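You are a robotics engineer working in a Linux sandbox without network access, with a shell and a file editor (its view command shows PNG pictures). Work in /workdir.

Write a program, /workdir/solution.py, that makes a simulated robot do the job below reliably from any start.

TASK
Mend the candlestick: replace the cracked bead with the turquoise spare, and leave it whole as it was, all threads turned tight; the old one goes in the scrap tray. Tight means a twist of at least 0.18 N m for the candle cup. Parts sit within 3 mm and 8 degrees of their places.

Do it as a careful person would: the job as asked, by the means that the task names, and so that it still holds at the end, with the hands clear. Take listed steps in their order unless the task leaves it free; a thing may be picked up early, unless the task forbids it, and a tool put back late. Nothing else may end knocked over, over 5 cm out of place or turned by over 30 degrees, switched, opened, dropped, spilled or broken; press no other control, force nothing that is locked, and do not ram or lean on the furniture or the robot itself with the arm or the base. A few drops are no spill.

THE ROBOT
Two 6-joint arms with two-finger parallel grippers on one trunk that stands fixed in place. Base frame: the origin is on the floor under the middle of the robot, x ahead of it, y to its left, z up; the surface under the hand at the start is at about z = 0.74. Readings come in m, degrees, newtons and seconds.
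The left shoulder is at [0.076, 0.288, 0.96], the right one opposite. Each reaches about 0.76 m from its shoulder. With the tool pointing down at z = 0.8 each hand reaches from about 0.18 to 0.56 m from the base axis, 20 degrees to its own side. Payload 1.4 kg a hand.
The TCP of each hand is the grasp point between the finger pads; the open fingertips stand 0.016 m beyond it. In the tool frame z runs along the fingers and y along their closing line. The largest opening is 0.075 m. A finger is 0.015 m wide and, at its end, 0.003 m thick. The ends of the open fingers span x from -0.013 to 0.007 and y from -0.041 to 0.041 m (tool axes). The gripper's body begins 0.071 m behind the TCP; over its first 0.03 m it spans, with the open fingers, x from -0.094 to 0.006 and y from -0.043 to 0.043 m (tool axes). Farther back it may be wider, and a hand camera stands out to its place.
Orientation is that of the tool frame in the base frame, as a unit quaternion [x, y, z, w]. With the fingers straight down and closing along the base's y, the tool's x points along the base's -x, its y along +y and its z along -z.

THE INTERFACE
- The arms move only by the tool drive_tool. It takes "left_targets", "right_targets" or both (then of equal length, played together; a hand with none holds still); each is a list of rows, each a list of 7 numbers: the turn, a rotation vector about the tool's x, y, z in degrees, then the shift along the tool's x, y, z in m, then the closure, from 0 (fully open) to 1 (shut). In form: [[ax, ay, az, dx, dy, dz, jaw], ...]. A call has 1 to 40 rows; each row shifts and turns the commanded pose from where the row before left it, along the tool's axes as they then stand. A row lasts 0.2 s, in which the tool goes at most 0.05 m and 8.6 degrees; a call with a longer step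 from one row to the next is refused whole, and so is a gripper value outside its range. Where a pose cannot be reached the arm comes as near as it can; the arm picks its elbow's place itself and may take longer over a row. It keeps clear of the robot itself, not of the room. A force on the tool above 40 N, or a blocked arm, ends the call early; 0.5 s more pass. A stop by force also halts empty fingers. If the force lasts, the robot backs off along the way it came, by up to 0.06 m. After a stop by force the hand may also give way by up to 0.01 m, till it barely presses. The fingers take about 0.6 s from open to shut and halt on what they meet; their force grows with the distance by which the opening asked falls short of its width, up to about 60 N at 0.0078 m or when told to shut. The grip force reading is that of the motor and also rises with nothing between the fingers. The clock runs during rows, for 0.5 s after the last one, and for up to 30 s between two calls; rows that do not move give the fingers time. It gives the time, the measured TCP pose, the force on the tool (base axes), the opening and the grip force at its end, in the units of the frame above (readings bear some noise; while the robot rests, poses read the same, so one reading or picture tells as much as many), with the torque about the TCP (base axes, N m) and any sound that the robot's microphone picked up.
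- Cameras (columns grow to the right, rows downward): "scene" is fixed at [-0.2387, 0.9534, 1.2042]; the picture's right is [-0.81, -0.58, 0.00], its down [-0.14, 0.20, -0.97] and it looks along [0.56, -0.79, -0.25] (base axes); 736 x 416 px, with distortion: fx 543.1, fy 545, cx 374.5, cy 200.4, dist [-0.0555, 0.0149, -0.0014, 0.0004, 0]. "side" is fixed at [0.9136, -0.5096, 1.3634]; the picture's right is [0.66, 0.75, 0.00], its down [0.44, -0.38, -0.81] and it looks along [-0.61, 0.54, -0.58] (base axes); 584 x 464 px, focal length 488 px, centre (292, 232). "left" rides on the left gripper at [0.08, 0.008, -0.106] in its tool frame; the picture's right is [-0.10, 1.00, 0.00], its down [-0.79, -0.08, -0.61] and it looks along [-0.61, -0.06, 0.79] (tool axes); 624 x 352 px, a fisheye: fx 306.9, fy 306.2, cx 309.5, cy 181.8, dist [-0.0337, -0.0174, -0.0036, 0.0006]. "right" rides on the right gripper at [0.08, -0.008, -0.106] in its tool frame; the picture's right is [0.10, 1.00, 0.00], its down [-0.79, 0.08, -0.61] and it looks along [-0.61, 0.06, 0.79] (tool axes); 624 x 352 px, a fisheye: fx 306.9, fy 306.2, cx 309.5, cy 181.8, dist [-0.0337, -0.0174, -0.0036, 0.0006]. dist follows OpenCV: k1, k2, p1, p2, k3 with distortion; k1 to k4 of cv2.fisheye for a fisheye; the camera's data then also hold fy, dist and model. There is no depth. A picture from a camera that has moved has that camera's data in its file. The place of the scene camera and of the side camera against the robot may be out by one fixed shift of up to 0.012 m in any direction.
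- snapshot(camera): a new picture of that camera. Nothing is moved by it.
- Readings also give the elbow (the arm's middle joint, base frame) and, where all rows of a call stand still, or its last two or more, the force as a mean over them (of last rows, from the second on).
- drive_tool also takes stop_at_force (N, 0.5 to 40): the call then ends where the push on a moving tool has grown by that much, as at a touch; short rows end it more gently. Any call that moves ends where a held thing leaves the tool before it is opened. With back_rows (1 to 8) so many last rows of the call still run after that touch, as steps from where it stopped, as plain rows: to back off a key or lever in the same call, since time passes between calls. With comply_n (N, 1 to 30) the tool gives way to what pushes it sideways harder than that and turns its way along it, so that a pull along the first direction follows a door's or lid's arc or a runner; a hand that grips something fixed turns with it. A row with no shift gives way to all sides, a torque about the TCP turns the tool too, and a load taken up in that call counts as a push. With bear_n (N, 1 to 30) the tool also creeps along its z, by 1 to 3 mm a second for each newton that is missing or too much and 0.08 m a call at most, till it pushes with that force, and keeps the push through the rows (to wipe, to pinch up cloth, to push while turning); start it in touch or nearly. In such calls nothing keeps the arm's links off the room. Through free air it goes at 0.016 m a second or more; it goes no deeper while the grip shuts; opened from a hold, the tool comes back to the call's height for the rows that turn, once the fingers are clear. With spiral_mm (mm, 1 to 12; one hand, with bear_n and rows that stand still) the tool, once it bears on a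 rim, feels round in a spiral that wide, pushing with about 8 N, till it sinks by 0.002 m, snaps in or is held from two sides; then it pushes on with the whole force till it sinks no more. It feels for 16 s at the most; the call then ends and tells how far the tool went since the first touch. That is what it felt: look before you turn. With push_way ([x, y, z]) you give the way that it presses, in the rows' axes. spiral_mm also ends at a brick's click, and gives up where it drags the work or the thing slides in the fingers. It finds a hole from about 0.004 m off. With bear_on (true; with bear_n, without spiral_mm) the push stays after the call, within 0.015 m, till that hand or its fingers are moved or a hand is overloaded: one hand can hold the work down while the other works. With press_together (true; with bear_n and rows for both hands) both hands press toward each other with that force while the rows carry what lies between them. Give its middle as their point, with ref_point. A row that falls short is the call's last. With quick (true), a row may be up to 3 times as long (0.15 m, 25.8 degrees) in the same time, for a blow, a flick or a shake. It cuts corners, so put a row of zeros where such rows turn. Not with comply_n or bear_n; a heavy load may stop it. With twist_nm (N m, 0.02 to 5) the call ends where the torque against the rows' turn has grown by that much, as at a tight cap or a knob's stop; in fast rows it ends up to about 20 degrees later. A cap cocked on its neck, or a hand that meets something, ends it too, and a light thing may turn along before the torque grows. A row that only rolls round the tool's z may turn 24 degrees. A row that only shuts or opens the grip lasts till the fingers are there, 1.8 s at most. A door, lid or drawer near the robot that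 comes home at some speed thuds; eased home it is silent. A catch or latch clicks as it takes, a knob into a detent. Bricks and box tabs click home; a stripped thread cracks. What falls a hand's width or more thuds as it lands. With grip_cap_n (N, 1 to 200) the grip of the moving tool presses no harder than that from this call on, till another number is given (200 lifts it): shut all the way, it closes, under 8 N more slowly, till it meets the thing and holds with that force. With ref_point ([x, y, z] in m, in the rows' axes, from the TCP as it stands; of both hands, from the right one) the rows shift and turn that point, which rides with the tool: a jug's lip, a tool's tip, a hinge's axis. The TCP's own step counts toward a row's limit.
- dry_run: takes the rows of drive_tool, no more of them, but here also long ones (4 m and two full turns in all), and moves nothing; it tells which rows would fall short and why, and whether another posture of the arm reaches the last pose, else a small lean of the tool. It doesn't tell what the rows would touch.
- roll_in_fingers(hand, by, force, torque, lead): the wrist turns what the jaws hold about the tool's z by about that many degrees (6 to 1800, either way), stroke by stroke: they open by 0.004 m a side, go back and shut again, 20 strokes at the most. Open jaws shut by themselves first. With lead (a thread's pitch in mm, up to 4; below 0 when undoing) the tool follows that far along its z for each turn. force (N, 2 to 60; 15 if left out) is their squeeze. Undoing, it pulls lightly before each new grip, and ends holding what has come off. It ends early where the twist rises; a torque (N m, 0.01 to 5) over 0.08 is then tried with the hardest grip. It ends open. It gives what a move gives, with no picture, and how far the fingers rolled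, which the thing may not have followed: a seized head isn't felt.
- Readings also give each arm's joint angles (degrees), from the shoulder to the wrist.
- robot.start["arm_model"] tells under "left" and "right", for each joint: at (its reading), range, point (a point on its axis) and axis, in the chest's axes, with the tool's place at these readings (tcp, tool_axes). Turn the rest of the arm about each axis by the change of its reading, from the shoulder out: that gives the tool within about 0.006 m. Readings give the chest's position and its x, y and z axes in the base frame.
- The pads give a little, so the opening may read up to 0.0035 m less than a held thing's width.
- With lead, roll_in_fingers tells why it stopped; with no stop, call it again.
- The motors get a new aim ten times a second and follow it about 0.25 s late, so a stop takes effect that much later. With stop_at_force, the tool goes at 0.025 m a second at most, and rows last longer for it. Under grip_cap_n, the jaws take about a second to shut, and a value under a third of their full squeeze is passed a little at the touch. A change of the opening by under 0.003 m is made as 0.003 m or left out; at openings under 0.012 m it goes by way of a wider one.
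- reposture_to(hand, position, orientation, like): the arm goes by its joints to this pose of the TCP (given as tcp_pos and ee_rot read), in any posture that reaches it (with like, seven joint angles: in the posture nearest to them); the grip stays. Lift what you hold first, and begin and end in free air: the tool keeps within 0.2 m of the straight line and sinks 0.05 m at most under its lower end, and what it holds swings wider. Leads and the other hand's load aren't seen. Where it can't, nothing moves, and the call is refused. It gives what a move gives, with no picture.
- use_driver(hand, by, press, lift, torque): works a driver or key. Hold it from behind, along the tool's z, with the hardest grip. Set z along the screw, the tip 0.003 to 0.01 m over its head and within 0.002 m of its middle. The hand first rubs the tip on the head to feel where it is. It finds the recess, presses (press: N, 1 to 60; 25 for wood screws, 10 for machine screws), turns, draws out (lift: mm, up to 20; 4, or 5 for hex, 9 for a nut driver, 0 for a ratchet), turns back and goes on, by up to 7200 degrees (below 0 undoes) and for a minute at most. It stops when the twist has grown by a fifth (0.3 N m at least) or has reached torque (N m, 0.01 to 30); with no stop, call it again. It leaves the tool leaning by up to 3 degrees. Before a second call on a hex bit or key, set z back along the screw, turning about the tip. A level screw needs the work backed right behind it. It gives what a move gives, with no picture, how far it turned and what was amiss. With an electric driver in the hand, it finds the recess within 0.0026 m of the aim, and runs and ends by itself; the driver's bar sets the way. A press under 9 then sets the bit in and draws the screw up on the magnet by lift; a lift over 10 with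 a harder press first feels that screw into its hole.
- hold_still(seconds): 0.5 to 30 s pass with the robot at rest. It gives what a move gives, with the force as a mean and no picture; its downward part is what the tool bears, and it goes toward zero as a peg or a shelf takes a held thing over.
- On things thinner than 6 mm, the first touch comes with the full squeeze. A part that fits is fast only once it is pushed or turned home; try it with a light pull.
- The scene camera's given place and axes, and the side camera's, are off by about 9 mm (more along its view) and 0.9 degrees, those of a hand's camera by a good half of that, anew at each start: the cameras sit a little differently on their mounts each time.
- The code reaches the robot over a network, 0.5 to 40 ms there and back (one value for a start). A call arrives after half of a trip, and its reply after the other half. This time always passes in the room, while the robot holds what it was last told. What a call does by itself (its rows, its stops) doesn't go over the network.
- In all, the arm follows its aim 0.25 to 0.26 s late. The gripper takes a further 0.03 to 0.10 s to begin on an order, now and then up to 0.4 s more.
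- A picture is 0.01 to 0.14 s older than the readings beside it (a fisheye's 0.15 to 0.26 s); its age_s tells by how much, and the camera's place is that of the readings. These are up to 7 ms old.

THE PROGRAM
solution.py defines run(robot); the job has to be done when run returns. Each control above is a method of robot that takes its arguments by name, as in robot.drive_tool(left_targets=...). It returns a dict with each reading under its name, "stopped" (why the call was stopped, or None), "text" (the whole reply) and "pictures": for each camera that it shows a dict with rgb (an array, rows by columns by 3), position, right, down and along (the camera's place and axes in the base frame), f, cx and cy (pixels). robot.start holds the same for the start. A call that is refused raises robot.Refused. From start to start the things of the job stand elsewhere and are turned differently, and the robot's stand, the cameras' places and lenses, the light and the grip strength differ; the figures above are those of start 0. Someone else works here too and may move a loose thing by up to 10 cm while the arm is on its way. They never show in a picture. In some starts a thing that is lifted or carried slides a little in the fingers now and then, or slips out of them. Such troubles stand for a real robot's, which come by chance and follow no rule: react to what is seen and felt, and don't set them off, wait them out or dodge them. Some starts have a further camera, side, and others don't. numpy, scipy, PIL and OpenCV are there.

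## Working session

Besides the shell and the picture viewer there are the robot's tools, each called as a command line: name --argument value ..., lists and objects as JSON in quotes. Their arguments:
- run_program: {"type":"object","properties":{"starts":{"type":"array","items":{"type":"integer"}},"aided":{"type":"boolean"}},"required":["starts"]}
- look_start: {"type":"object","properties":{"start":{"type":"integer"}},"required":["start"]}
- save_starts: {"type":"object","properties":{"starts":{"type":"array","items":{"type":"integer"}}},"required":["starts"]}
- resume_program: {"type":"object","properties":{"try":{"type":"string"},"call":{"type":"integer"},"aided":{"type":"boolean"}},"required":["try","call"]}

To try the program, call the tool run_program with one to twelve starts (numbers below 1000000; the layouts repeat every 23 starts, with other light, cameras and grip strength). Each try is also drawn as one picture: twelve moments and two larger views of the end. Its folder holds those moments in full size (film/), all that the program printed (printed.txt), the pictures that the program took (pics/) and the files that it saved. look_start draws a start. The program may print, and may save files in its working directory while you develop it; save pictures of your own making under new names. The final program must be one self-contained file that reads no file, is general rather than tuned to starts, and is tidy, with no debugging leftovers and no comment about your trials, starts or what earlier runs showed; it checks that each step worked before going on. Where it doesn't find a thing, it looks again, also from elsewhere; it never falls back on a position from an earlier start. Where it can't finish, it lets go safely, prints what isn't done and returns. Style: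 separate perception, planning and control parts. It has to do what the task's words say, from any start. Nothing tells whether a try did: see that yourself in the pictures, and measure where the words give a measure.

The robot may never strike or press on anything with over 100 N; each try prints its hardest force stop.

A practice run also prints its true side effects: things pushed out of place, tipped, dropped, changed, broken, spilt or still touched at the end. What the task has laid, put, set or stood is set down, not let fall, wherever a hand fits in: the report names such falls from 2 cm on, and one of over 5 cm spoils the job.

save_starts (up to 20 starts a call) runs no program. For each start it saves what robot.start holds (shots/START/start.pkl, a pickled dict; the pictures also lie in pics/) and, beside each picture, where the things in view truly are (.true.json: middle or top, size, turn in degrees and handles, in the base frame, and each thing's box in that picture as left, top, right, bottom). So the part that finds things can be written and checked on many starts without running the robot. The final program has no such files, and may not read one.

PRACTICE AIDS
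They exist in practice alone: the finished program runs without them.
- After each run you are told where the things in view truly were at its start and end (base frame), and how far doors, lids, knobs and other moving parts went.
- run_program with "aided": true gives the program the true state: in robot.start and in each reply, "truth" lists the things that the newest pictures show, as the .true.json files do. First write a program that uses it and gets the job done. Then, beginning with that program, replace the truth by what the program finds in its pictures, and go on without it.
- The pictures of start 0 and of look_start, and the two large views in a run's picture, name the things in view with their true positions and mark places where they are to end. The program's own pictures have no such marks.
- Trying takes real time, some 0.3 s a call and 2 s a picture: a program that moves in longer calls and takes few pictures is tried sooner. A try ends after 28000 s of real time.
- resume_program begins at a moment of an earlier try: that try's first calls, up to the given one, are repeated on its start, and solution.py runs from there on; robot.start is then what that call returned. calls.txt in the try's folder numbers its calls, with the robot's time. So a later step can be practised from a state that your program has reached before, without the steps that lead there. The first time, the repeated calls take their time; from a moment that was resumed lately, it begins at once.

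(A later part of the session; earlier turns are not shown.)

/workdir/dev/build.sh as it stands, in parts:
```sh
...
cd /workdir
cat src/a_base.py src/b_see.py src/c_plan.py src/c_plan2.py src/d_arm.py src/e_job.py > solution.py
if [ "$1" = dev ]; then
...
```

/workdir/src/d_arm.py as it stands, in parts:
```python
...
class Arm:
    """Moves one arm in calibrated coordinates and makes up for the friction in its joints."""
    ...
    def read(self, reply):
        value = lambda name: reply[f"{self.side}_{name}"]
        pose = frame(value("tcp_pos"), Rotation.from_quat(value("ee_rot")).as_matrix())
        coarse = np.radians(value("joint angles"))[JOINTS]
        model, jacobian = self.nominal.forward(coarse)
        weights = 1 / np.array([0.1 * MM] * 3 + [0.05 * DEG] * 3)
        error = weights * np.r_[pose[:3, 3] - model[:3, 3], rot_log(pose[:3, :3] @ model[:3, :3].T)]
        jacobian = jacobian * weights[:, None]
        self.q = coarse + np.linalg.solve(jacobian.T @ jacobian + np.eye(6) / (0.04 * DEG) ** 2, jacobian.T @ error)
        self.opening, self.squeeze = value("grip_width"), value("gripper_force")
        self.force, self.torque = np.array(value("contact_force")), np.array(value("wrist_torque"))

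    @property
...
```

```bash
cd /workdir && python3 - <<'E'
import re
p='src/d_arm.py'; s=open(p).read()
a='''        self.opening, self.squeeze = value("grip_width"), value("gripper_force")\n'''
assert a in s
s=s.replace(a,'''        self.opening, self.torque = value("grip_width"), np.array(value("wrist_torque"))\n''')
a='''        self.force, self.torque = np.array(value("contact_force")), np.array(value("wrist_torque"))\n'''
assert a in s
open('/tmp/d_arm_new.py','w').write(s.replace(a,''))
E
grep -n "\.force\b" src/*.py dev/hook.py; grep -n "squeeze" src/*.py dev/hook.py; tail -4 src/c_plan.py | cat -A | cut -c1-80; head -3 src/c_plan2.py | cat -A | cut -c1-60; cat dev/hook.py
```

```text
src/d_arm.py:51:        self.force, self.torque = np.array(value("contact_force")), np.array(value("wrist_torque"))
dev/hook.py:93:wrap(Arm, 'bring_to', lambda s, h: mm(h - s.position[2]), lambda r, s, h: (mm(h - s.position[2]), mm(s.position), s.force))
dev/hook.py:97:wrap(Job, 'let_go', lambda s: (mm((s.arm.pose @ s.held)[:3, 3] - s.scene.foot), s.arm.force) if s.part else '')
dev/hook.py:120:    if TAG and TAG[-1] == 'tip_over': note('grip', f, mm(s.opening), s.squeeze, s.force, mm(s.position)); s.snapshot()
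dev/hook.py:124:    if TAG and TAG[-1] == 'tip_over': note('dragged', mm(s.arm.opening), s.arm.squeeze, s.arm.force, mm(s.arm.position)); s.arm.snapshot(); _lg(s)
src/d_arm.py:50:        self.opening, self.squeeze = value("grip_width"), value("gripper_force")
dev/hook.py:120:    if TAG and TAG[-1] == 'tip_over': note('grip', f, mm(s.opening), s.squeeze, s.force, mm(s.position)); s.snapshot()
dev/hook.py:124:    if TAG and TAG[-1] == 'tip_over': note('dragged', mm(s.arm.opening), s.arm.squeeze, s.arm.force, mm(s.arm.position)); s.arm.snapshot(); _lg(s)
        x = x - spread * np.linalg.solve(jacobian.T @ (jacobian * weights[:, Non
                                         jacobian.T @ (weights * r) + (x - usual
    return chain.with_errors(x[:-3]), x[-3:], np.sqrt(np.mean(residuals(x).resha
$
$
$
HOVER = {"table": 0.05, "rim": 0.03, "tray": 0.06, "rod": 0.


# ---------------- dev only ----------------
import pickle, time, traceback, functools
np.set_printoptions(precision=1, suppress=True, linewidth=200)
RESUME = None
TR = []; LOG = []; N = [0]; TAG = []; NOTES = []
def note(*a):
    NOTES.append(f"[{N[0]}] " + "  " * len(TAG) + " ".join(str(x) for x in a))
class Proxy:
    def __init__(s, r): s.r = r; s.start = r.start; s.Refused = r.Refused
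    def __getattr__(s, n):
        f = getattr(s.r, n)
        def g(*a, **k):
            N[0] += 1
            o = f(*a, **k)
            if o.get('stopped') or 'out of reach' in o['text']: note('!!', o.get('stopped'), [l[:250] for l in o['text'].split('\n') if 'reach' in l])
            for kk in o:
                if 'sound' in kk and o[kk]: note('SOUND', kk, o[kk])
            if 'sound' in o['text'].lower() or 'heard' in o['text'].lower(): note('TEXT', [l for l in o['text'].split('\n') if 'sound' in l.lower() or 'heard' in l.lower()])
            if o.get('truth'):
                s.truth = o['truth']
                if TAG and TAG[-1] in ('force_down', 'unscrew') and n == 'drive_tool':
                    T = {t['name']: t for t in o['truth']}; sd = JOB[0].arm.side
                    g = lambda k: [v for kk, v in T.get(k, {}).items() if kk == 'yaw']
                    TR.append((N[0], TAG[-1], g('candle cup'), g('candlestick foot'), o[sd + '_wrist_torque'], o[sd + '_contact_force'], o[sd + '_grip_width'], o[sd + '_joint angles'][-1])); s.ex = o['truth']
            return o
        return g
def wrap(cls, name, show=None, ret=None):
    f = getattr(cls, name) if cls else globals()[name]
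    @functools.wraps(f)
    def g(*a, **k):
        if show: note(name, show(*a, **k))
        TAG.append(name)
        try: r = f(*a, **k)
        except Exception as e:
            TAG.pop(); note(name, 'RAISED', type(e).__name__, e) if not getattr(e, 'told', 0) else 0; e.told = 1; raise
        TAG.pop()
        if ret: note(name, '->', ret(r, *a, **k))
        return r
    setattr(cls, name, g) if cls else globals().__setitem__(name, g)
mm = lambda v: np.round(np.asarray(v) * 1e3, 1)
_snap = Arm.snapshot
def snap(s):
    p = _snap(s)
    LOG.append(dict(n=N[0], side=s.side, tag='/'.join(TAG[-3:]), pose=p.pose, tool=s.pose, mount=s.mount, opening=s.opening, q=s.q, slack=s.slack, foot=JOB[0].scene.foot, part=getattr(JOB[0].part, 'name', None), held=JOB[0].held, stack=[x.name for x in JOB[0].scene.stack]))
    return p
Arm.snapshot = snap
PARTS = {p.name: p for p in STEM + [CRACKED, SPARE, RONDELLE, PAN, UPTURNED_PAN, CUP]}
class Pk(pickle.Pickler):
    def persistent_id(s, o):
        if isinstance(o, Part): return o.name
        if isinstance(o, Proxy): return 'robot'
def dump(job, name):
    def d(o):
        if isinstance(o, (Job, Arm, Scene, Chain, Picture)):
            return ('obj', type(o).__name__, {k: d(v) for k, v in o.__dict__.items() if k not in ('robot', 'survey', 'failures', 'arm', 'colours', 'linear', 'maps')})
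        if isinstance(o, Part): return ('part', o.name)
        if isinstance(o, list): return [d(x) for x in o]
        if isinstance(o, dict): return ('dict', [(d(k), d(v)) for k, v in o.items()])
        return o
    pickle.dump((d(job), job.arms.index(job.arm), N[0]), open(name, 'wb'))
def undump(robot, name):
    def u(o):
        if isinstance(o, list): return [u(x) for x in o]
        if isinstance(o, tuple) and o[0] == 'part': return PARTS[o[1]]
        if isinstance(o, tuple) and o[0] == 'dict': return {u(k): u(v) for k, v in o[1]}
        if isinstance(o, tuple) and o[0] == 'obj':
            x = object.__new__(globals()[o[1]]); x.__dict__.update({k: u(v) for k, v in o[2].items()})
            if o[1] in ('Job', 'Arm'): x.robot = robot
            return x
        return o
    j, k, N[0] = pickle.load(open(name, 'rb')); j = u(j); j.scene.__dict__.setdefault('axes', {}); j.failures = Counter(); j.arm = j.arms[k]; return j
def stepper(name):
    f = getattr(Job, name)
    def g(s, *a):
        if not TAG: dump(s, f'ck{N[0]}.pkl')
        note('=====', name, *[getattr(x, 'name', x) for x in a], 'cpu', round(time.process_time()))
        TAG.append(name)
        try: return f(s, *a)
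        finally: TAG.pop()
    setattr(Job, name, g)
for n in ('transfer', 'tighten', 'recover'): stepper(n)
JOB = [None]
wrap(None, 'fit_mount', ret=lambda r, *a: (round(r[1], 2), mm(r[0][:3, 3] - a[1][:3, 3])))
wrap(None, 'calibrate', ret=lambda r, *a: (mm(r[1]), round(a[2][-1][2].score, 2), r[2]))
wrap(None, 'plan_transfer', ret=lambda r, *a: (r.arm.side, 'tilt', round(grip_tilt(r.held) / DEG), 'yaw', round(r.taking.yaw / DEG), 'leans', round(r.taking.lean / DEG), round(r.leaving.lean / DEG), r.leaving.site, mm(r.leaving.place)))
wrap(None, 'stroke_ends', ret=lambda r, a, s, h, p: (np.array(r) - a.chain.bearing(p)) / DEG)
wrap(Job, 'calibrate_arm', lambda s: s.arm.side, lambda r, s: np.degrees(s.arm.chain.errors[:9]))
wrap(Job, 'map_table', ret=lambda r, s: ('tray', s.scene.tray is not None and mm(s.scene.tray[:3, 3]), {p.name: mm(v) for p, v in s.scene.loose.items()}))
wrap(Job, 'search', lambda s, p, n: p.name, lambda r, s, p, n: mm(list(s.scene.loose.values())[-1]))
for n in ('search_tray', 'search_candlestick', 'take_off', 'pick_up', 'unscrew', 'start_thread', 'put_on', 'tip_over', 'inspect', 'give_up'): wrap(Job, n, lambda *a: '')
wrap(Arm, 'bring_to', lambda s, h: mm(h - s.position[2]), lambda r, s, h: (mm(h - s.position[2]), mm(s.position), s.force))
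wrap(Job, 'set_down', lambda s, t: (mm(t.place), round((t.yaw - s.arm.chain.bearing(t.place)) / DEG), round(t.lean / DEG), t.site), lambda r, s, t: [mm(v - t.place) for v in s.scene.loose.values()][-1])
wrap(Job, 'examine', lambda s, p, w: mm(w), lambda r, s, p, w: r and (mm(s.scene.loose[p]), np.round(s.scene.axes[p] * 100)))
wrap(Job, 'take', ret=lambda r, s, p, pose, tool: (mm(s.arm.opening), mm(s.arm.position - tool[:3, 3])))
wrap(Job, 'let_go', lambda s: (mm((s.arm.pose @ s.held)[:3, 3] - s.scene.foot), s.arm.force) if s.part else '')
wrap(Job, 'miss', ret=lambda r, s, g: (mm(r), mm(s.held[:3, 3]), np.degrees((s.arm.pose @ s.held)[:2, 2])))
wrap(Job, 'see_gap', ret=lambda r, s, *a: (mm(r), mm(s.scene.foot[:2])))
def _fd(r, s, span, press, g):
    k = getattr(g, 'k', 0); g.k = len(g.readings)
    return (r, press, 'fric', round(np.median(g.readings[:25]), 3), 'peak', round(g.peak, 3), ' '.join(f'{x*100:.0f}' for x in g.readings[k:]))
wrap(Job, 'force_down', ret=_fd)
wrap(None, 'left_behind', ret=lambda r, *a: r)
wrap(Job, 'lift_cup', ret=lambda r, *a: r)
wrap(Job, 'thread', ret=lambda r, *a: r)
wrap(None, 'fit_held', ret=lambda r, p, part, g, t: (round(r.score, 2), mm(t[:3, :3].T @ (apply(r.pose, r.pivot) - apply(g, r.pivot))), round(angle_between(r.pose[:3, 2], g[:3, 2]) / DEG)))
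for n in ('see_held', 'see_candlestick', 'view', 'line_up', 'measure_mount', 'travel'): wrap(Job, n)
STOP_AT = None
_nm = Job.next_move
def nm(s):
    r = _nm(s)
    if STOP_AT and STOP_AT in r[0].name: raise SystemError('stop')
    return r
Job.next_move = nm
wrap(None, 'is_upturned', ret=lambda r, *a: r)
_grip = Arm.grip
def grip(s, f):
    _grip(s, f)
    if TAG and TAG[-1] == 'tip_over': note('grip', f, mm(s.opening), s.squeeze, s.force, mm(s.position)); s.snapshot()
Arm.grip = grip
_lg = Job.let_go
def lg(s):
    if TAG and TAG[-1] == 'tip_over': note('dragged', mm(s.arm.opening), s.arm.squeeze, s.arm.force, mm(s.arm.position)); s.arm.snapshot(); _lg(s)
    else: _lg(s)
Job.let_go = lg
MISCHIEF = []
ENROUTE = []
_travel = Job.travel
def travel(s, goal):
    key = s.part and (s.part.name.split()[-1], s.scrapped)
    if key in ENROUTE:
        ENROUTE.remove(key)
        rng = np.random.default_rng(int(abs(s.scene.foot[1]) * 1e7) + N[0])
        path = plan_route(s.arm, s.scene, goal, hand_balls(s.arm.opening, s.part, s.held))
        s.arm.follow(path[:rng.integers(len(path)) + 1]); note('MISCHIEF', key, mm((s.arm.pose @ s.held)[:3, 3] - s.scene.foot))
        s.arm.set_opening(0.07); s.arm.grip(45)
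        raise Stopped('test drop of ' + key[0])
    if key in MISCHIEF:
        MISCHIEF.remove(key)
        rng = np.random.default_rng(int(abs(s.scene.foot[1]) * 1e7) + N[0]); places = parking_places(s.scene, s.part, [s.arm])[:40]
        for _ in range(300):
            lean = rng.choice([-1, 1]) * rng.uniform(25, 60) * DEG * s.part.tumbles
            spot = approach(s.arm, s.scene, s.part, s.held, places[rng.integers(len(places))], 'table', lean, [rng.uniform(-80, 80) * DEG])
            if spot and -38 * DEG < grip_tilt(s.held) + lean < 45 * DEG and s.scene.bare.flat[np.argmin(flat_distance(CELLS, spot.place))] > 0.055: break
        h = rng.uniform(0.04, 0.07); note('MISCHIEF', key, mm(spot.place), round(spot.lean / DEG), mm(h))
        _travel(s, raised(spot_pose(s.part, s.held, spot), h)); s.arm.set_opening(0.07); s.arm.grip(45)
        raise Stopped('test drop of ' + key[0])
    return _travel(s, goal)
Job.travel = travel
def run(robot):
    robot = Proxy(robot)
    if RESUME:
        job = undump(robot, RESUME); job.survey = lambda: None; job.tight = False
    else: job = Job(robot)
    JOB[0] = job
    try:
        job.mend(); print('DONE')
    except (Trouble, robot.Refused) as t:
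        print('NOT FINISHED', t); note(traceback.format_exc()[-1500:])
        try: job.give_up()
        except Exception: note(traceback.format_exc()[-1500:])
    except Exception:
        print(traceback.format_exc()[-(30 if 'SystemError' in traceback.format_exc() else 700):]); note(traceback.format_exc())
    if TR: open('tr.txt', 'w').write('\n'.join(map(str, TR)) + '\n' + str(robot.ex))
    print('calls', N[0], 'pics', len(LOG), 'cpu', round(time.process_time()))
    open('notes.txt', 'w').write('\n'.join(NOTES).replace('array', '').replace('np.float64', '') + '\n'); pickle.dump(LOG, open('log.pkl', 'wb'))
```

```bash
cd /workdir && cp /tmp/d_arm_new.py src/d_arm.py && sed -i '1d' src/c_plan2.py && python3 - <<'E'
p='dev/hook.py'; s=open(p).read()
s=s.replace("_snap = Arm.snapshot\n","_rd = Arm.read\ndef rd(s, r):\n    _rd(s, r); s.force = np.array(r[s.side + '_contact_force']); s.squeeze = r[s.side + '_gripper_force']\nArm.read = rd\n_snap = Arm.snapshot\n",1)
open(p,'w').write(s)
E
sh dev/build.sh dev && sh dev/build.sh && sed -n 40,52p src/d_arm.py && tail -12 solution.py && cp solution.py /workdir/dev/final_v1.py
```

```text
    def read(self, reply):
        value = lambda name: reply[f"{self.side}_{name}"]
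        pose = frame(value("tcp_pos"), Rotation.from_quat(value("ee_rot")).as_matrix())
        coarse = np.radians(value("joint angles"))[JOINTS]
        model, jacobian = self.nominal.forward(coarse)
        weights = 1 / np.array([0.1 * MM] * 3 + [0.05 * DEG] * 3)
        error = weights * np.r_[pose[:3, 3] - model[:3, 3], rot_log(pose[:3, :3] @ model[:3, :3].T)]
        jacobian = jacobian * weights[:, None]
        self.q = coarse + np.linalg.solve(jacobian.T @ jacobian + np.eye(6) / (0.04 * DEG) ** 2, jacobian.T @ error)
        self.opening, self.torque = value("grip_width"), np.array(value("wrist_torque"))

    @property
        left += ["tighten the candle cup"] * (not self.tight)
        print("Not done: " + ("; ".join(left) or "the final check") + ".")


def run(robot):
    job = Job(robot)
    try:
        job.mend()
        print("The candlestick is mended and the cracked bead is in the scrap tray.")
    except (Trouble, robot.Refused) as trouble:
        print(f"Giving up: {trouble}.")
        job.give_up()
```

run_program --starts '[219,220,221,222,223,224,225,226,227,228,229,230]'

```text
start 219: the program ran to its end; ended at 991 s after 561 calls; force stops 0; side effects: none; picture: runs/041_start219/film.png
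truly, at the start (base frame, m): candlestick foot middle [0.39, -0.237, 0.814], turned 39.0 degrees; brass spacer middle [0.39, -0.237, 0.78], turned 39.0 degrees; lapis globe middle [0.39, -0.237, 0.804], turned 39.0 degrees; turquoise spare middle [0.493, -0.414, 0.759], turned 88.0 degrees; howlite rondelle middle [0.39, -0.237, 0.86], turned 39.0 degrees; drip pan middle [0.39, -0.237, 0.873], turned 39.0 degrees; candle cup middle [0.39, -0.237, 0.896], turned 39.0 degrees; cracked bead middle [0.39, -0.237, 0.838], turned 39.0 degrees; scrap tray top [0.402, 0.04, 0.744], turned -127.0 degrees; malachite spare middle [0.49, -0.478, 0.756], turned 88.0 degrees; spares dish middle [0.49, -0.474, 0.746], turned -92.0 degrees; amethyst spare middle [0.487, -0.538, 0.756], turned 88.0 degrees; polishing cloth middle [0.58, 0.35, 0.758], its own corners [[0.632, 0.426, 0.741], [0.581, 0.433, 0.748], [0.557, 0.256, 0.741], [0.663, 0.336, 0.753]], 29% lying open; scrap tray middle [0.402, 0.04, 0.755], turned -127.0 degrees
truly, at the end (base frame, m): candlestick foot middle [0.394, -0.227, 0.814], turned 19.0 degrees; brass spacer middle [0.394, -0.227, 0.78], turned 19.0 degrees; lapis globe middle [0.394, -0.227, 0.804], turned 19.0 degrees; turquoise spare middle [0.394, -0.227, 0.838], turned 87.0 degrees; howlite rondelle middle [0.394, -0.227, 0.86], turned 21.0 degrees; drip pan middle [0.394, -0.227, 0.873], turned 21.0 degrees; candle cup middle [0.394, -0.227, 0.896], turned 13.0 degrees; cracked bead middle [0.4, 0.044, 0.759], turned 76.0 degrees; scrap tray top [0.402, 0.04, 0.744], turned -127.0 degrees; malachite spare middle [0.49, -0.478, 0.756], turned 88.0 degrees; spares dish middle [0.49, -0.474, 0.746], turned -92.0 degrees; amethyst spare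 middle [0.487, -0.538, 0.756], turned 88.0 degrees; polishing cloth middle [0.58, 0.35, 0.758], its own corners [[0.632, 0.426, 0.741], [0.581, 0.433, 0.748], [0.557, 0.256, 0.741], [0.663, 0.336, 0.753]], 29% lying open
Setback: stopped in row 5 (right hand): the held thing left the tool; the commanded pose is now the measured one.
The candle cup is tightened with about 0.26 N m.
The candlestick is mended and the cracked bead is in the scrap tray.

start 220: the program ran to its end; ended at 980 s after 566 calls; force stops 0; side effects: none; picture: runs/041_start220/film.png
truly, at the start (base frame, m): candlestick foot middle [0.387, 0.046, 0.814], turned -172.0 degrees; brass spacer middle [0.387, 0.046, 0.78], turned -172.0 degrees; lapis globe middle [0.387, 0.046, 0.804], turned -172.0 degrees; turquoise spare middle [0.544, 0.035, 0.759], turned 135.0 degrees; howlite rondelle middle [0.387, 0.046, 0.86], turned -172.0 degrees; drip pan middle [0.387, 0.046, 0.873], turned -172.0 degrees; candle cup middle [0.387, 0.046, 0.896], turned -172.0 degrees; cracked bead middle [0.387, 0.046, 0.838], turned -172.0 degrees; scrap tray top [0.216, 0.258, 0.744], turned -30.0 degrees; scrap tray middle [0.216, 0.258, 0.755], turned -30.0 degrees; amethyst spare middle [0.632, -0.052, 0.756], turned 135.0 degrees; malachite spare middle [0.59, -0.01, 0.756], turned 135.0 degrees; spares dish middle [0.587, -0.007, 0.746], turned -45.0 degrees; candlestick leaflet middle [0.645, 0.318, 0.873], turned -27.0 degrees
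truly, at the end (base frame, m): candlestick foot middle [0.39, 0.06, 0.814], turned 169.0 degrees; brass spacer middle [0.39, 0.059, 0.78], turned 168.0 degrees; lapis globe middle [0.39, 0.059, 0.804], turned 168.0 degrees; turquoise spare middle [0.39, 0.06, 0.838], turned 102.0 degrees; howlite rondelle middle [0.39, 0.059, 0.86], turned 169.0 degrees; drip pan middle [0.39, 0.059, 0.873], turned 171.0 degrees; candle cup middle [0.39, 0.06, 0.896], turned 155.0 degrees; cracked bead middle [0.217, 0.267, 0.759], turned -60.0 degrees; scrap tray top [0.216, 0.258, 0.744], turned -30.0 degrees; scrap tray middle [0.216, 0.258, 0.755], turned -30.0 degrees; candlestick leaflet middle [0.645, 0.318, 0.873], turned -27.0 degrees
The candle cup is tightened with about 0.30 N m.
The candlestick is mended and the cracked bead is in the scrap tray.

start 221: the program ran to its end; ended at 1104 s after 597 calls; force stops 0; side effects: none; picture: runs/041_start221/film.png
truly, at the start (base frame, m): candlestick foot middle [0.488, -0.196, 0.814], turned 94.0 degrees; brass spacer middle [0.488, -0.196, 0.78], turned 94.0 degrees; lapis globe middle [0.488, -0.196, 0.804], turned 94.0 degrees; turquoise spare middle [0.447, -0.413, 0.759], turned 70.0 degrees; howlite rondelle middle [0.488, -0.196, 0.86], turned 94.0 degrees; drip pan middle [0.488, -0.196, 0.873], turned 94.0 degrees; candle cup middle [0.488, -0.196, 0.896], turned 94.0 degrees; cracked bead middle [0.488, -0.196, 0.838], turned 94.0 degrees; scrap tray top [0.388, 0.093, 0.744], turned -92.0 degrees; polishing cloth middle [0.53, 0.35, 0.758], its own corners [[0.582, 0.426, 0.741], [0.531, 0.433, 0.748], [0.507, 0.256, 0.741], [0.613, 0.336, 0.753]], 29% lying open; scrap tray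 middle [0.388, 0.093, 0.755], turned -92.0 degrees; malachite spare middle [0.425, -0.473, 0.756], turned 70.0 degrees; spares dish middle [0.427, -0.469, 0.746], turned -110.0 degrees; amethyst spare middle [0.405, -0.529, 0.756], turned 70.0 degrees; candlestick leaflet middle [0.687, -0.236, 0.873], turned -86.0 degrees
truly, at the end (base frame, m): candlestick foot middle [0.487, -0.193, 0.814], turned 88.0 degrees; brass spacer middle [0.486, -0.193, 0.78], turned 87.0 degrees; lapis globe middle [0.486, -0.193, 0.804], turned 87.0 degrees; turquoise spare middle [0.486, -0.194, 0.838], turned 91.0 degrees; howlite rondelle middle [0.486, -0.193, 0.86], turned 98.0 degrees; drip pan middle [0.486, -0.193, 0.873], turned 85.0 degrees; candle cup middle [0.487, -0.193, 0.896], turned 92.0 degrees; cracked bead middle [0.385, 0.092, 0.759], turned 131.0 degrees; scrap tray top [0.388, 0.093, 0.744], turned -92.0 degrees; malachite spare middle [0.425, -0.473, 0.756], turned 70.0 degrees; spares dish middle [0.427, -0.469, 0.746], turned -110.0 degrees; amethyst spare middle [0.405, -0.529, 0.756], turned 70.0 degrees; polishing cloth middle [0.53, 0.35, 0.758], its own corners [[0.582, 0.426, 0.741], [0.531, 0.433, 0.748], [0.507, 0.256, 0.741], [0.613, 0.336, 0.753]], 29% lying open; scrap tray middle [0.388, 0.093, 0.755], turned -92.0 degrees
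Setback: the rondelle wasn't as expected.
The candle cup is tightened with about 0.28 N m.
The candlestick is mended and the cracked bead is in the scrap tray.

start 222: the program ran to its end; ended at 1094 s after 654 calls; force stops 0; side effects: none; picture: runs/041_start222/film.png
truly, at the start (base frame, m): candlestick foot middle [0.508, -0.266, 0.814], turned 100.0 degrees; brass spacer middle [0.508, -0.266, 0.78], turned 100.0 degrees; lapis globe middle [0.508, -0.266, 0.804], turned 100.0 degrees; turquoise spare middle [0.567, -0.409, 0.759], turned 107.0 degrees; howlite rondelle middle [0.508, -0.266, 0.86], turned 100.0 degrees; drip pan middle [0.508, -0.266, 0.873], turned 100.0 degrees; candle cup middle [0.508, -0.266, 0.896], turned 100.0 degrees; cracked bead middle [0.508, -0.266, 0.838], turned 100.0 degrees; scrap tray top [0.603, 0.079, 0.744], turned -113.0 degrees
truly, at the end (base frame, m): candlestick foot middle [0.505, -0.26, 0.814], turned 85.0 degrees; brass spacer middle [0.505, -0.26, 0.78], turned 85.0 degrees; lapis globe middle [0.505, -0.26, 0.804], turned 85.0 degrees; turquoise spare middle [0.506, -0.259, 0.838], turned 109.0 degrees; howlite rondelle middle [0.506, -0.259, 0.86], turned 87.0 degrees; drip pan middle [0.506, -0.259, 0.873], turned 93.0 degrees; candle cup middle [0.505, -0.26, 0.896], turned 77.0 degrees; cracked bead middle [0.591, 0.086, 0.759], turned 157.0 degrees; scrap tray top [0.603, 0.079, 0.744], turned -113.0 degrees; malachite spare middle [0.585, -0.47, 0.756], turned 107.0 degrees; spares dish middle [0.584, -0.466, 0.746], turned -73.0 degrees; amethyst spare middle [0.603, -0.528, 0.756], turned 107.0 degrees
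Setback: the tray is a little way off.
Setback: the tray is a little way off.
Setback: the drip pan wasn't as expected.
The candle cup is tightened with about 0.26 N m.
The candlestick is mended and the cracked bead is in the scrap tray.

start 223: the program ran to its end; ended at 1124 s after 594 calls; force stops 0; side effects: none; picture: runs/041_start223/film.png
truly, at the start (base frame, m): candlestick foot middle [0.404, 0.016, 0.814], turned 72.0 degrees; brass spacer middle [0.404, 0.016, 0.78], turned 72.0 degrees; lapis globe middle [0.404, 0.016, 0.804], turned 72.0 degrees; turquoise spare middle [0.358, -0.254, 0.759], turned 103.0 degrees; howlite rondelle middle [0.404, 0.016, 0.86], turned 72.0 degrees; drip pan middle [0.404, 0.016, 0.873], turned 72.0 degrees; candle cup middle [0.404, 0.016, 0.896], turned 72.0 degrees; cracked bead middle [0.404, 0.016, 0.838], turned 72.0 degrees; scrap tray top [0.366, 0.244, 0.744], turned -58.0 degrees; malachite spare middle [0.373, -0.317, 0.756], turned 103.0 degrees; spares dish middle [0.372, -0.313, 0.746], turned -77.0 degrees; amethyst spare middle [0.386, -0.375, 0.756], turned 103.0 degrees; scrap tray middle [0.366, 0.244, 0.755], turned -58.0 degrees; candlestick leaflet middle [0.69, -0.048, 0.873], turned -102.0 degrees
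truly, at the end (base frame, m): candlestick foot middle [0.407, 0.018, 0.814], turned 53.0 degrees; brass spacer middle [0.407, 0.018, 0.78], turned 52.0 degrees; lapis globe middle [0.407, 0.018, 0.804], turned 52.0 degrees; turquoise spare middle [0.407, 0.018, 0.838], turned 168.0 degrees; howlite rondelle middle [0.407, 0.018, 0.86], turned 53.0 degrees; drip pan middle [0.407, 0.018, 0.873], turned 114.0 degrees; candle cup middle [0.407, 0.018, 0.896], turned 42.0 degrees; cracked bead middle [0.362, 0.238, 0.759], turned 101.0 degrees; scrap tray top [0.366, 0.244, 0.744], turned -58.0 degrees; amethyst spare middle [0.386, -0.375, 0.756], turned 103.0 degrees; malachite spare middle [0.373, -0.317, 0.756], turned 103.0 degrees; spares dish middle [0.372, -0.313, 0.746], turned -77.0 degrees; scrap tray middle [0.366, 0.244, 0.755], turned -58.0 degrees; polishing cloth middle [0.53, 0.5, 0.758], its own corners [[0.582, 0.576, 0.741], [0.531, 0.583, 0.748], [0.507, 0.406, 0.741], [0.613, 0.486, 0.753]], 29% lying open
Setback: stopped in row 7 (left hand): the held thing left the tool; the commanded pose is now the measured one.
Setback: stopped in row 8 (right hand): the held thing left the tool; the commanded pose is now the measured one.
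Setback: stopped in row 7 (left hand): the held thing left the tool; the commanded pose is now the measured one.
Setback: the candle cup wasn't as expected.
The candle cup is tightened with about 0.26 N m.
The candlestick is mended and the cracked bead is in the scrap tray.

start 224: the program ran to its end; ended at 934 s after 531 calls; force stops 0; side effects: none; picture: runs/041_start224/film.png
truly, at the start (base frame, m): candlestick foot middle [0.476, -0.108, 0.814], turned 172.0 degrees; brass spacer middle [0.476, -0.108, 0.78], turned 172.0 degrees; lapis globe middle [0.476, -0.108, 0.804], turned 172.0 degrees; turquoise spare middle [0.526, -0.26, 0.759], turned 75.0 degrees; howlite rondelle middle [0.476, -0.108, 0.86], turned 172.0 degrees; drip pan middle [0.476, -0.108, 0.873], turned 172.0 degrees; candle cup middle [0.476, -0.108, 0.896], turned 172.0 degrees; cracked bead middle [0.476, -0.108, 0.838], turned 172.0 degrees; scrap tray top [0.479, 0.175, 0.744], turned -68.0 degrees; scrap tray middle [0.479, 0.175, 0.755], turned -68.0 degrees; polishing cloth middle [0.63, 0.5, 0.758], its own corners [[0.682, 0.576, 0.741], [0.631, 0.583, 0.748], [0.607, 0.406, 0.741], [0.713, 0.486, 0.753]], 29% lying open; malachite spare middle [0.509, -0.321, 0.756], turned 75.0 degrees; spares dish middle [0.51, -0.318, 0.746], turned -105.0 degrees; amethyst spare middle [0.493, -0.379, 0.756], turned 75.0 degrees
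truly, at the end (base frame, m): candlestick foot middle [0.473, -0.11, 0.814], turned 171.0 degrees; brass spacer middle [0.472, -0.11, 0.78], turned 171.0 degrees; lapis globe middle [0.472, -0.11, 0.804], turned 171.0 degrees; turquoise spare middle [0.472, -0.11, 0.838], turned 90.0 degrees; howlite rondelle middle [0.472, -0.11, 0.86], turned 168.0 degrees; drip pan middle [0.472, -0.11, 0.873], turned 164.0 degrees; candle cup middle [0.473, -0.11, 0.896], turned 174.0 degrees; cracked bead middle [0.476, 0.175, 0.759], turned -173.0 degrees; scrap tray top [0.479, 0.175, 0.744], turned -68.0 degrees; amethyst spare middle [0.493, -0.379, 0.756], turned 75.0 degrees; malachite spare middle [0.509, -0.321, 0.756], turned 75.0 degrees; spares dish middle [0.51, -0.318, 0.746], turned -105.0 degrees; scrap tray middle [0.479, 0.175, 0.755], turned -68.0 degrees
Setback: the tray is a little way off.
The candle cup is tightened with about 0.25 N m.
The candlestick is mended and the cracked bead is in the scrap tray.

start 225: the program ran to its end; ended at 995 s after 574 calls; force stops 0; side effects: none; picture: runs/041_start225/film.png
truly, at the start (base frame, m): candlestick foot middle [0.327, -0.093, 0.814], turned 93.0 degrees; brass spacer middle [0.327, -0.093, 0.78], turned 93.0 degrees; lapis globe middle [0.327, -0.093, 0.804], turned 93.0 degrees; turquoise spare middle [0.449, -0.261, 0.759], turned 88.0 degrees; howlite rondelle middle [0.327, -0.093, 0.86], turned 93.0 degrees; drip pan middle [0.327, -0.093, 0.873], turned 93.0 degrees; candle cup middle [0.327, -0.093, 0.896], turned 93.0 degrees; cracked bead middle [0.327, -0.093, 0.838], turned 93.0 degrees; scrap tray top [0.374, 0.154, 0.744], turned -90.0 degrees; scrap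 tray middle [0.374, 0.154, 0.755], turned -90.0 degrees; malachite spare middle [0.447, -0.325, 0.756], turned 88.0 degrees; spares dish middle [0.447, -0.321, 0.746], turned -92.0 degrees; amethyst spare middle [0.445, -0.385, 0.756], turned 88.0 degrees; polishing cloth middle [0.53, 0.5, 0.758], its own corners [[0.582, 0.576, 0.741], [0.531, 0.583, 0.748], [0.507, 0.406, 0.741], [0.613, 0.486, 0.753]], 29% lying open
truly, at the end (base frame, m): candlestick foot middle [0.322, -0.091, 0.814], turned 90.0 degrees; brass spacer middle [0.322, -0.091, 0.78], turned 89.0 degrees; lapis globe middle [0.322, -0.091, 0.804], turned 89.0 degrees; turquoise spare middle [0.322, -0.091, 0.838], turned 111.0 degrees; howlite rondelle middle [0.322, -0.091, 0.86], turned 87.0 degrees; drip pan middle [0.322, -0.091, 0.873], turned 86.0 degrees; candle cup middle [0.322, -0.091, 0.896], turned 93.0 degrees; cracked bead middle [0.374, 0.135, 0.759], turned 113.0 degrees; scrap tray top [0.374, 0.154, 0.744], turned -90.0 degrees; amethyst spare middle [0.445, -0.385, 0.756], turned 88.0 degrees; malachite spare middle [0.447, -0.325, 0.756], turned 88.0 degrees; spares dish middle [0.447, -0.321, 0.746], turned -92.0 degrees; scrap tray middle [0.374, 0.154, 0.755], turned -90.0 degrees; polishing cloth middle [0.53, 0.5, 0.758], its own corners [[0.582, 0.576, 0.741], [0.531, 0.583, 0.748], [0.507, 0.406, 0.741], [0.613, 0.486, 0.753]], 29% lying open
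Setback: the tray is a little way off.
The candle cup is tightened with about 0.26 N m.
The candlestick is mended and the cracked bead is in the scrap tray.

start 226: the program ran to its end; ended at 1095 s after 643 calls; force stops 0; side effects: none; picture: runs/041_start226/film.png
truly, at the start (base frame, m): candlestick foot middle [0.516, -0.163, 0.814], turned 69.0 degrees; brass spacer middle [0.516, -0.163, 0.78], turned 69.0 degrees; lapis globe middle [0.516, -0.163, 0.804], turned 69.0 degrees; turquoise spare middle [0.484, -0.363, 0.759], turned 95.0 degrees; howlite rondelle middle [0.516, -0.163, 0.86], turned 69.0 degrees; drip pan middle [0.516, -0.163, 0.873], turned 69.0 degrees; candle cup middle [0.516, -0.163, 0.896], turned 69.0 degrees; cracked bead middle [0.516, -0.163, 0.838], turned 69.0 degrees; scrap tray top [0.514, 0.099, 0.744], turned -74.0 degrees; scrap tray middle [0.514, 0.099, 0.755], turned -74.0 degrees; malachite spare middle [0.49, -0.427, 0.756], turned 95.0 degrees; spares dish middle [0.49, -0.423, 0.746], turned -85.0 degrees; polishing cloth middle [0.63, 0.4, 0.758], its own corners [[0.682, 0.476, 0.741], [0.631, 0.483, 0.748], [0.607, 0.306, 0.741], [0.713, 0.386, 0.753]], 29% lying open
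truly, at the end (base frame, m): candlestick foot middle [0.499, -0.169, 0.814], turned 58.0 degrees; brass spacer middle [0.499, -0.169, 0.78], turned 57.0 degrees; lapis globe middle [0.499, -0.169, 0.804], turned 57.0 degrees; turquoise spare middle [0.499, -0.169, 0.838], turned 102.0 degrees; howlite rondelle middle [0.499, -0.169, 0.86], turned 56.0 degrees; drip pan middle [0.499, -0.169, 0.873], turned 56.0 degrees; candle cup middle [0.499, -0.169, 0.896], turned 87.0 degrees; cracked bead middle [0.518, 0.111, 0.759], turned 100.0 degrees; scrap tray top [0.514, 0.1, 0.744], turned -74.0 degrees; malachite spare middle [0.49, -0.427, 0.756], turned 95.0 degrees; spares dish middle [0.49, -0.423, 0.746], turned -85.0 degrees; amethyst spare middle [0.495, -0.486, 0.756], turned 95.0 degrees; polishing cloth middle [0.63, 0.4, 0.758], its own corners [[0.682, 0.476, 0.741], [0.631, 0.483, 0.748], [0.607, 0.306, 0.741], [0.713, 0.386, 0.753]], 29% lying open
The candle cup is tightened with about 0.25 N m.
The candlestick is mended and the cracked bead is in the scrap tray.

start 227: the program ran to its end; ended at 1003 s after 560 calls; force stops 0; side effects: none; picture: runs/041_start227/film.png
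truly, at the start (base frame, m): candlestick foot middle [0.467, -0.159, 0.814], turned 110.0 degrees; brass spacer middle [0.467, -0.159, 0.78], turned 110.0 degrees; lapis globe middle [0.467, -0.159, 0.804], turned 110.0 degrees; turquoise spare middle [0.541, -0.362, 0.759], turned 91.0 degrees; howlite rondelle middle [0.467, -0.159, 0.86], turned 110.0 degrees; drip pan middle [0.467, -0.159, 0.873], turned 110.0 degrees; candle cup middle [0.467, -0.159, 0.896], turned 110.0 degrees; cracked bead middle [0.467, -0.159, 0.838], turned 110.0 degrees; scrap tray top [0.603, 0.128, 0.744], turned -88.0 degrees; malachite spare middle [0.542, -0.426, 0.756], turned 91.0 degrees; spares dish middle [0.541, -0.422, 0.746], turned -89.0 degrees; scrap tray middle [0.603, 0.128, 0.755], turned -88.0 degrees
truly, at the end (base frame, m): candlestick foot middle [0.465, -0.158, 0.814], turned 97.0 degrees; brass spacer middle [0.465, -0.158, 0.78], turned 97.0 degrees; lapis globe middle [0.465, -0.158, 0.804], turned 96.0 degrees; turquoise spare middle [0.465, -0.158, 0.838], turned 104.0 degrees; howlite rondelle middle [0.466, -0.158, 0.86], turned 100.0 degrees; drip pan middle [0.466, -0.158, 0.873], turned 100.0 degrees; candle cup middle [0.465, -0.158, 0.896], turned 92.0 degrees; cracked bead middle [0.611, 0.123, 0.759], turned 161.0 degrees; scrap tray top [0.603, 0.128, 0.744], turned -88.0 degrees; malachite spare middle [0.542, -0.426, 0.756], turned 91.0 degrees; spares dish middle [0.541, -0.422, 0.746], turned -89.0 degrees; amethyst spare middle [0.542, -0.486, 0.756], turned 91.0 degrees
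Setback: the tray is a little way off.
The candle cup is tightened with about 0.25 N m.
The candlestick is mended and the cracked bead is in the scrap tray.

start 228: the program ran to its end; ended at 974 s after 567 calls; force stops 0; side effects: none; picture: runs/041_start228/film.png
truly, at the start (base frame, m): candlestick foot middle [0.402, -0.189, 0.814], turned 159.0 degrees; brass spacer middle [0.402, -0.189, 0.78], turned 159.0 degrees; lapis globe middle [0.402, -0.189, 0.804], turned 159.0 degrees; turquoise spare middle [0.422, -0.361, 0.759], turned 83.0 degrees; howlite rondelle middle [0.402, -0.189, 0.86], turned 159.0 degrees; drip pan middle [0.402, -0.189, 0.873], turned 159.0 degrees; candle cup middle [0.402, -0.189, 0.896], turned 159.0 degrees; cracked bead middle [0.402, -0.189, 0.838], turned 159.0 degrees; scrap tray top [0.35, 0.11, 0.744], turned -95.0 degrees; malachite spare middle [0.413, -0.425, 0.756], turned 83.0 degrees; scrap tray middle [0.35, 0.11, 0.755], turned -95.0 degrees; spares dish middle [0.414, -0.421, 0.746], turned -97.0 degrees; amethyst spare middle [0.405, -0.484, 0.756], turned 83.0 degrees; polishing cloth middle [0.53, 0.4, 0.758], its own corners [[0.582, 0.476, 0.741], [0.531, 0.483, 0.748], [0.507, 0.306, 0.741], [0.613, 0.386, 0.753]], 29% lying open
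truly, at the end (base frame, m): candlestick foot middle [0.4, -0.186, 0.814], turned 152.0 degrees; brass spacer middle [0.4, -0.186, 0.78], turned 151.0 degrees; lapis globe middle [0.4, -0.186, 0.804], turned 151.0 degrees; turquoise spare middle [0.401, -0.186, 0.838], turned 99.0 degrees; howlite rondelle middle [0.401, -0.186, 0.86], turned 149.0 degrees; drip pan middle [0.401, -0.186, 0.873], turned 150.0 degrees; candle cup middle [0.4, -0.186, 0.896], turned 151.0 degrees; cracked bead middle [0.348, 0.107, 0.759], turned -163.0 degrees; scrap tray top [0.35, 0.11, 0.744], turned -95.0 degrees; malachite spare middle [0.413, -0.425, 0.756], turned 83.0 degrees; amethyst spare middle [0.405, -0.484, 0.756], turned 83.0 degrees; spares dish middle [0.414, -0.421, 0.746], turned -97.0 degrees; polishing cloth middle [0.53, 0.4, 0.758], its own corners [[0.582, 0.476, 0.741], [0.531, 0.483, 0.748], [0.507, 0.306, 0.741], [0.613, 0.386, 0.753]], 29% lying open; scrap tray middle [0.35, 0.11, 0.755], turned -95.0 degrees
The candle cup is tightened with about 0.27 N m.
The candlestick is mended and the cracked bead is in the scrap tray.

start 229: the program ran to its end; ended at 1037 s after 588 calls; force stops 0; side effects: none; picture: runs/041_start229/film.png
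truly, at the start (base frame, m): candlestick foot middle [0.322, -0.073, 0.814], turned 141.0 degrees; brass spacer middle [0.322, -0.073, 0.78], turned 141.0 degrees; lapis globe middle [0.322, -0.073, 0.804], turned 141.0 degrees; turquoise spare middle [0.374, -0.21, 0.759], turned 101.0 degrees; howlite rondelle middle [0.322, -0.073, 0.86], turned 141.0 degrees; drip pan middle [0.322, -0.073, 0.873], turned 141.0 degrees; candle cup middle [0.322, -0.073, 0.896], turned 141.0 degrees; cracked bead middle [0.322, -0.073, 0.838], turned 141.0 degrees; scrap tray top [0.38, 0.271, 0.744], turned -120.0 degrees; scrap tray middle [0.38, 0.271, 0.755], turned -120.0 degrees; malachite spare middle [0.386, -0.273, 0.756], turned 101.0 degrees; spares dish middle [0.386, -0.269, 0.746], turned -79.0 degrees; amethyst spare middle [0.398, -0.332, 0.756], turned 101.0 degrees; polishing cloth middle [0.48, 0.55, 0.758], its own corners [[0.532, 0.626, 0.741], [0.481, 0.633, 0.748], [0.457, 0.456, 0.741], [0.563, 0.536, 0.753]], 29% lying open; candlestick leaflet middle [0.629, -0.109, 0.873], turned -89.0 degrees
truly, at the end (base frame, m): candlestick foot middle [0.319, -0.068, 0.814], turned 129.0 degrees; brass spacer middle [0.319, -0.068, 0.78], turned 128.0 degrees; lapis globe middle [0.319, -0.068, 0.804], turned 128.0 degrees; turquoise spare middle [0.319, -0.068, 0.838], turned 110.0 degrees; howlite rondelle middle [0.318, -0.068, 0.86], turned 127.0 degrees; drip pan middle [0.319, -0.068, 0.873], turned 127.0 degrees; candle cup middle [0.319, -0.068, 0.896], turned 115.0 degrees; cracked bead middle [0.381, 0.273, 0.759], turned -135.0 degrees; scrap tray top [0.381, 0.271, 0.744], turned -120.0 degrees; amethyst spare middle [0.398, -0.332, 0.756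], turned 101.0 degrees; malachite spare middle [0.386, -0.273, 0.756], turned 101.0 degrees; scrap tray middle [0.381, 0.271, 0.755], turned -120.0 degrees; spares dish middle [0.386, -0.269, 0.746], turned -79.0 degrees; polishing cloth middle [0.48, 0.55, 0.758], its own corners [[0.532, 0.626, 0.741], [0.481, 0.633, 0.748], [0.457, 0.456, 0.741], [0.563, 0.536, 0.753]], 29% lying open
Setback: the tray is a little way off.
The candle cup is tightened with about 0.26 N m.
The candlestick is mended and the cracked bead is in the scrap tray.

start 230: the program ran to its end; ended at 1066 s after 622 calls; force stops 0; side effects: none; picture: runs/041_start230/film.png
truly, at the start (base frame, m): candlestick foot middle [0.412, 0.052, 0.814], turned 65.0 degrees; brass spacer middle [0.412, 0.052, 0.78], turned 65.0 degrees; lapis globe middle [0.412, 0.052, 0.804], turned 65.0 degrees; turquoise spare middle [0.432, -0.257, 0.759], turned 104.0 degrees; howlite rondelle middle [0.412, 0.052, 0.86], turned 65.0 degrees; drip pan middle [0.412, 0.052, 0.873], turned 65.0 degrees; candle cup middle [0.412, 0.052, 0.896], turned 65.0 degrees; cracked bead middle [0.412, 0.052, 0.838], turned 65.0 degrees; scrap tray top [0.413, 0.226, 0.744], turned -82.0 degrees; malachite spare middle [0.448, -0.319, 0.756], turned 104.0 degrees; spares dish middle [0.447, -0.315, 0.746], turned -76.0 degrees; amethyst spare middle [0.463, -0.377, 0.756], turned 104.0 degrees; candlestick leaflet middle [0.677, -0.197, 0.873], turned -95.0 degrees; scrap tray middle [0.413, 0.226, 0.755], turned -82.0 degrees
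truly, at the end (base frame, m): candlestick foot middle [0.413, 0.057, 0.814], turned 61.0 degrees; brass spacer middle [0.412, 0.058, 0.78], turned 60.0 degrees; lapis globe middle [0.412, 0.058, 0.804], turned 60.0 degrees; turquoise spare middle [0.413, 0.057, 0.838], turned 152.0 degrees; howlite rondelle middle [0.413, 0.057, 0.86], turned 59.0 degrees; drip pan middle [0.413, 0.057, 0.873], turned 59.0 degrees; candle cup middle [0.413, 0.057, 0.896], turned 49.0 degrees; cracked bead middle [0.412, 0.222, 0.759], turned 90.0 degrees; scrap tray top [0.413, 0.226, 0.744], turned -82.0 degrees; malachite spare middle [0.448, -0.319, 0.756], turned 104.0 degrees; amethyst spare middle [0.463, -0.377, 0.756], turned 104.0 degrees; spares dish middle [0.447, -0.315, 0.746], turned -76.0 degrees; scrap tray middle [0.413, 0.226, 0.755], turned -82.0 degrees; polishing cloth middle [0.58, 0.5, 0.758], its own corners [[0.632, 0.576, 0.741], [0.581, 0.583, 0.748], [0.557, 0.406, 0.741], [0.663, 0.486, 0.753]], 29% lying open
The candle cup is tightened with about 0.25 N m.
The candlestick is mended and the cracked bead is in the scrap tray.
```

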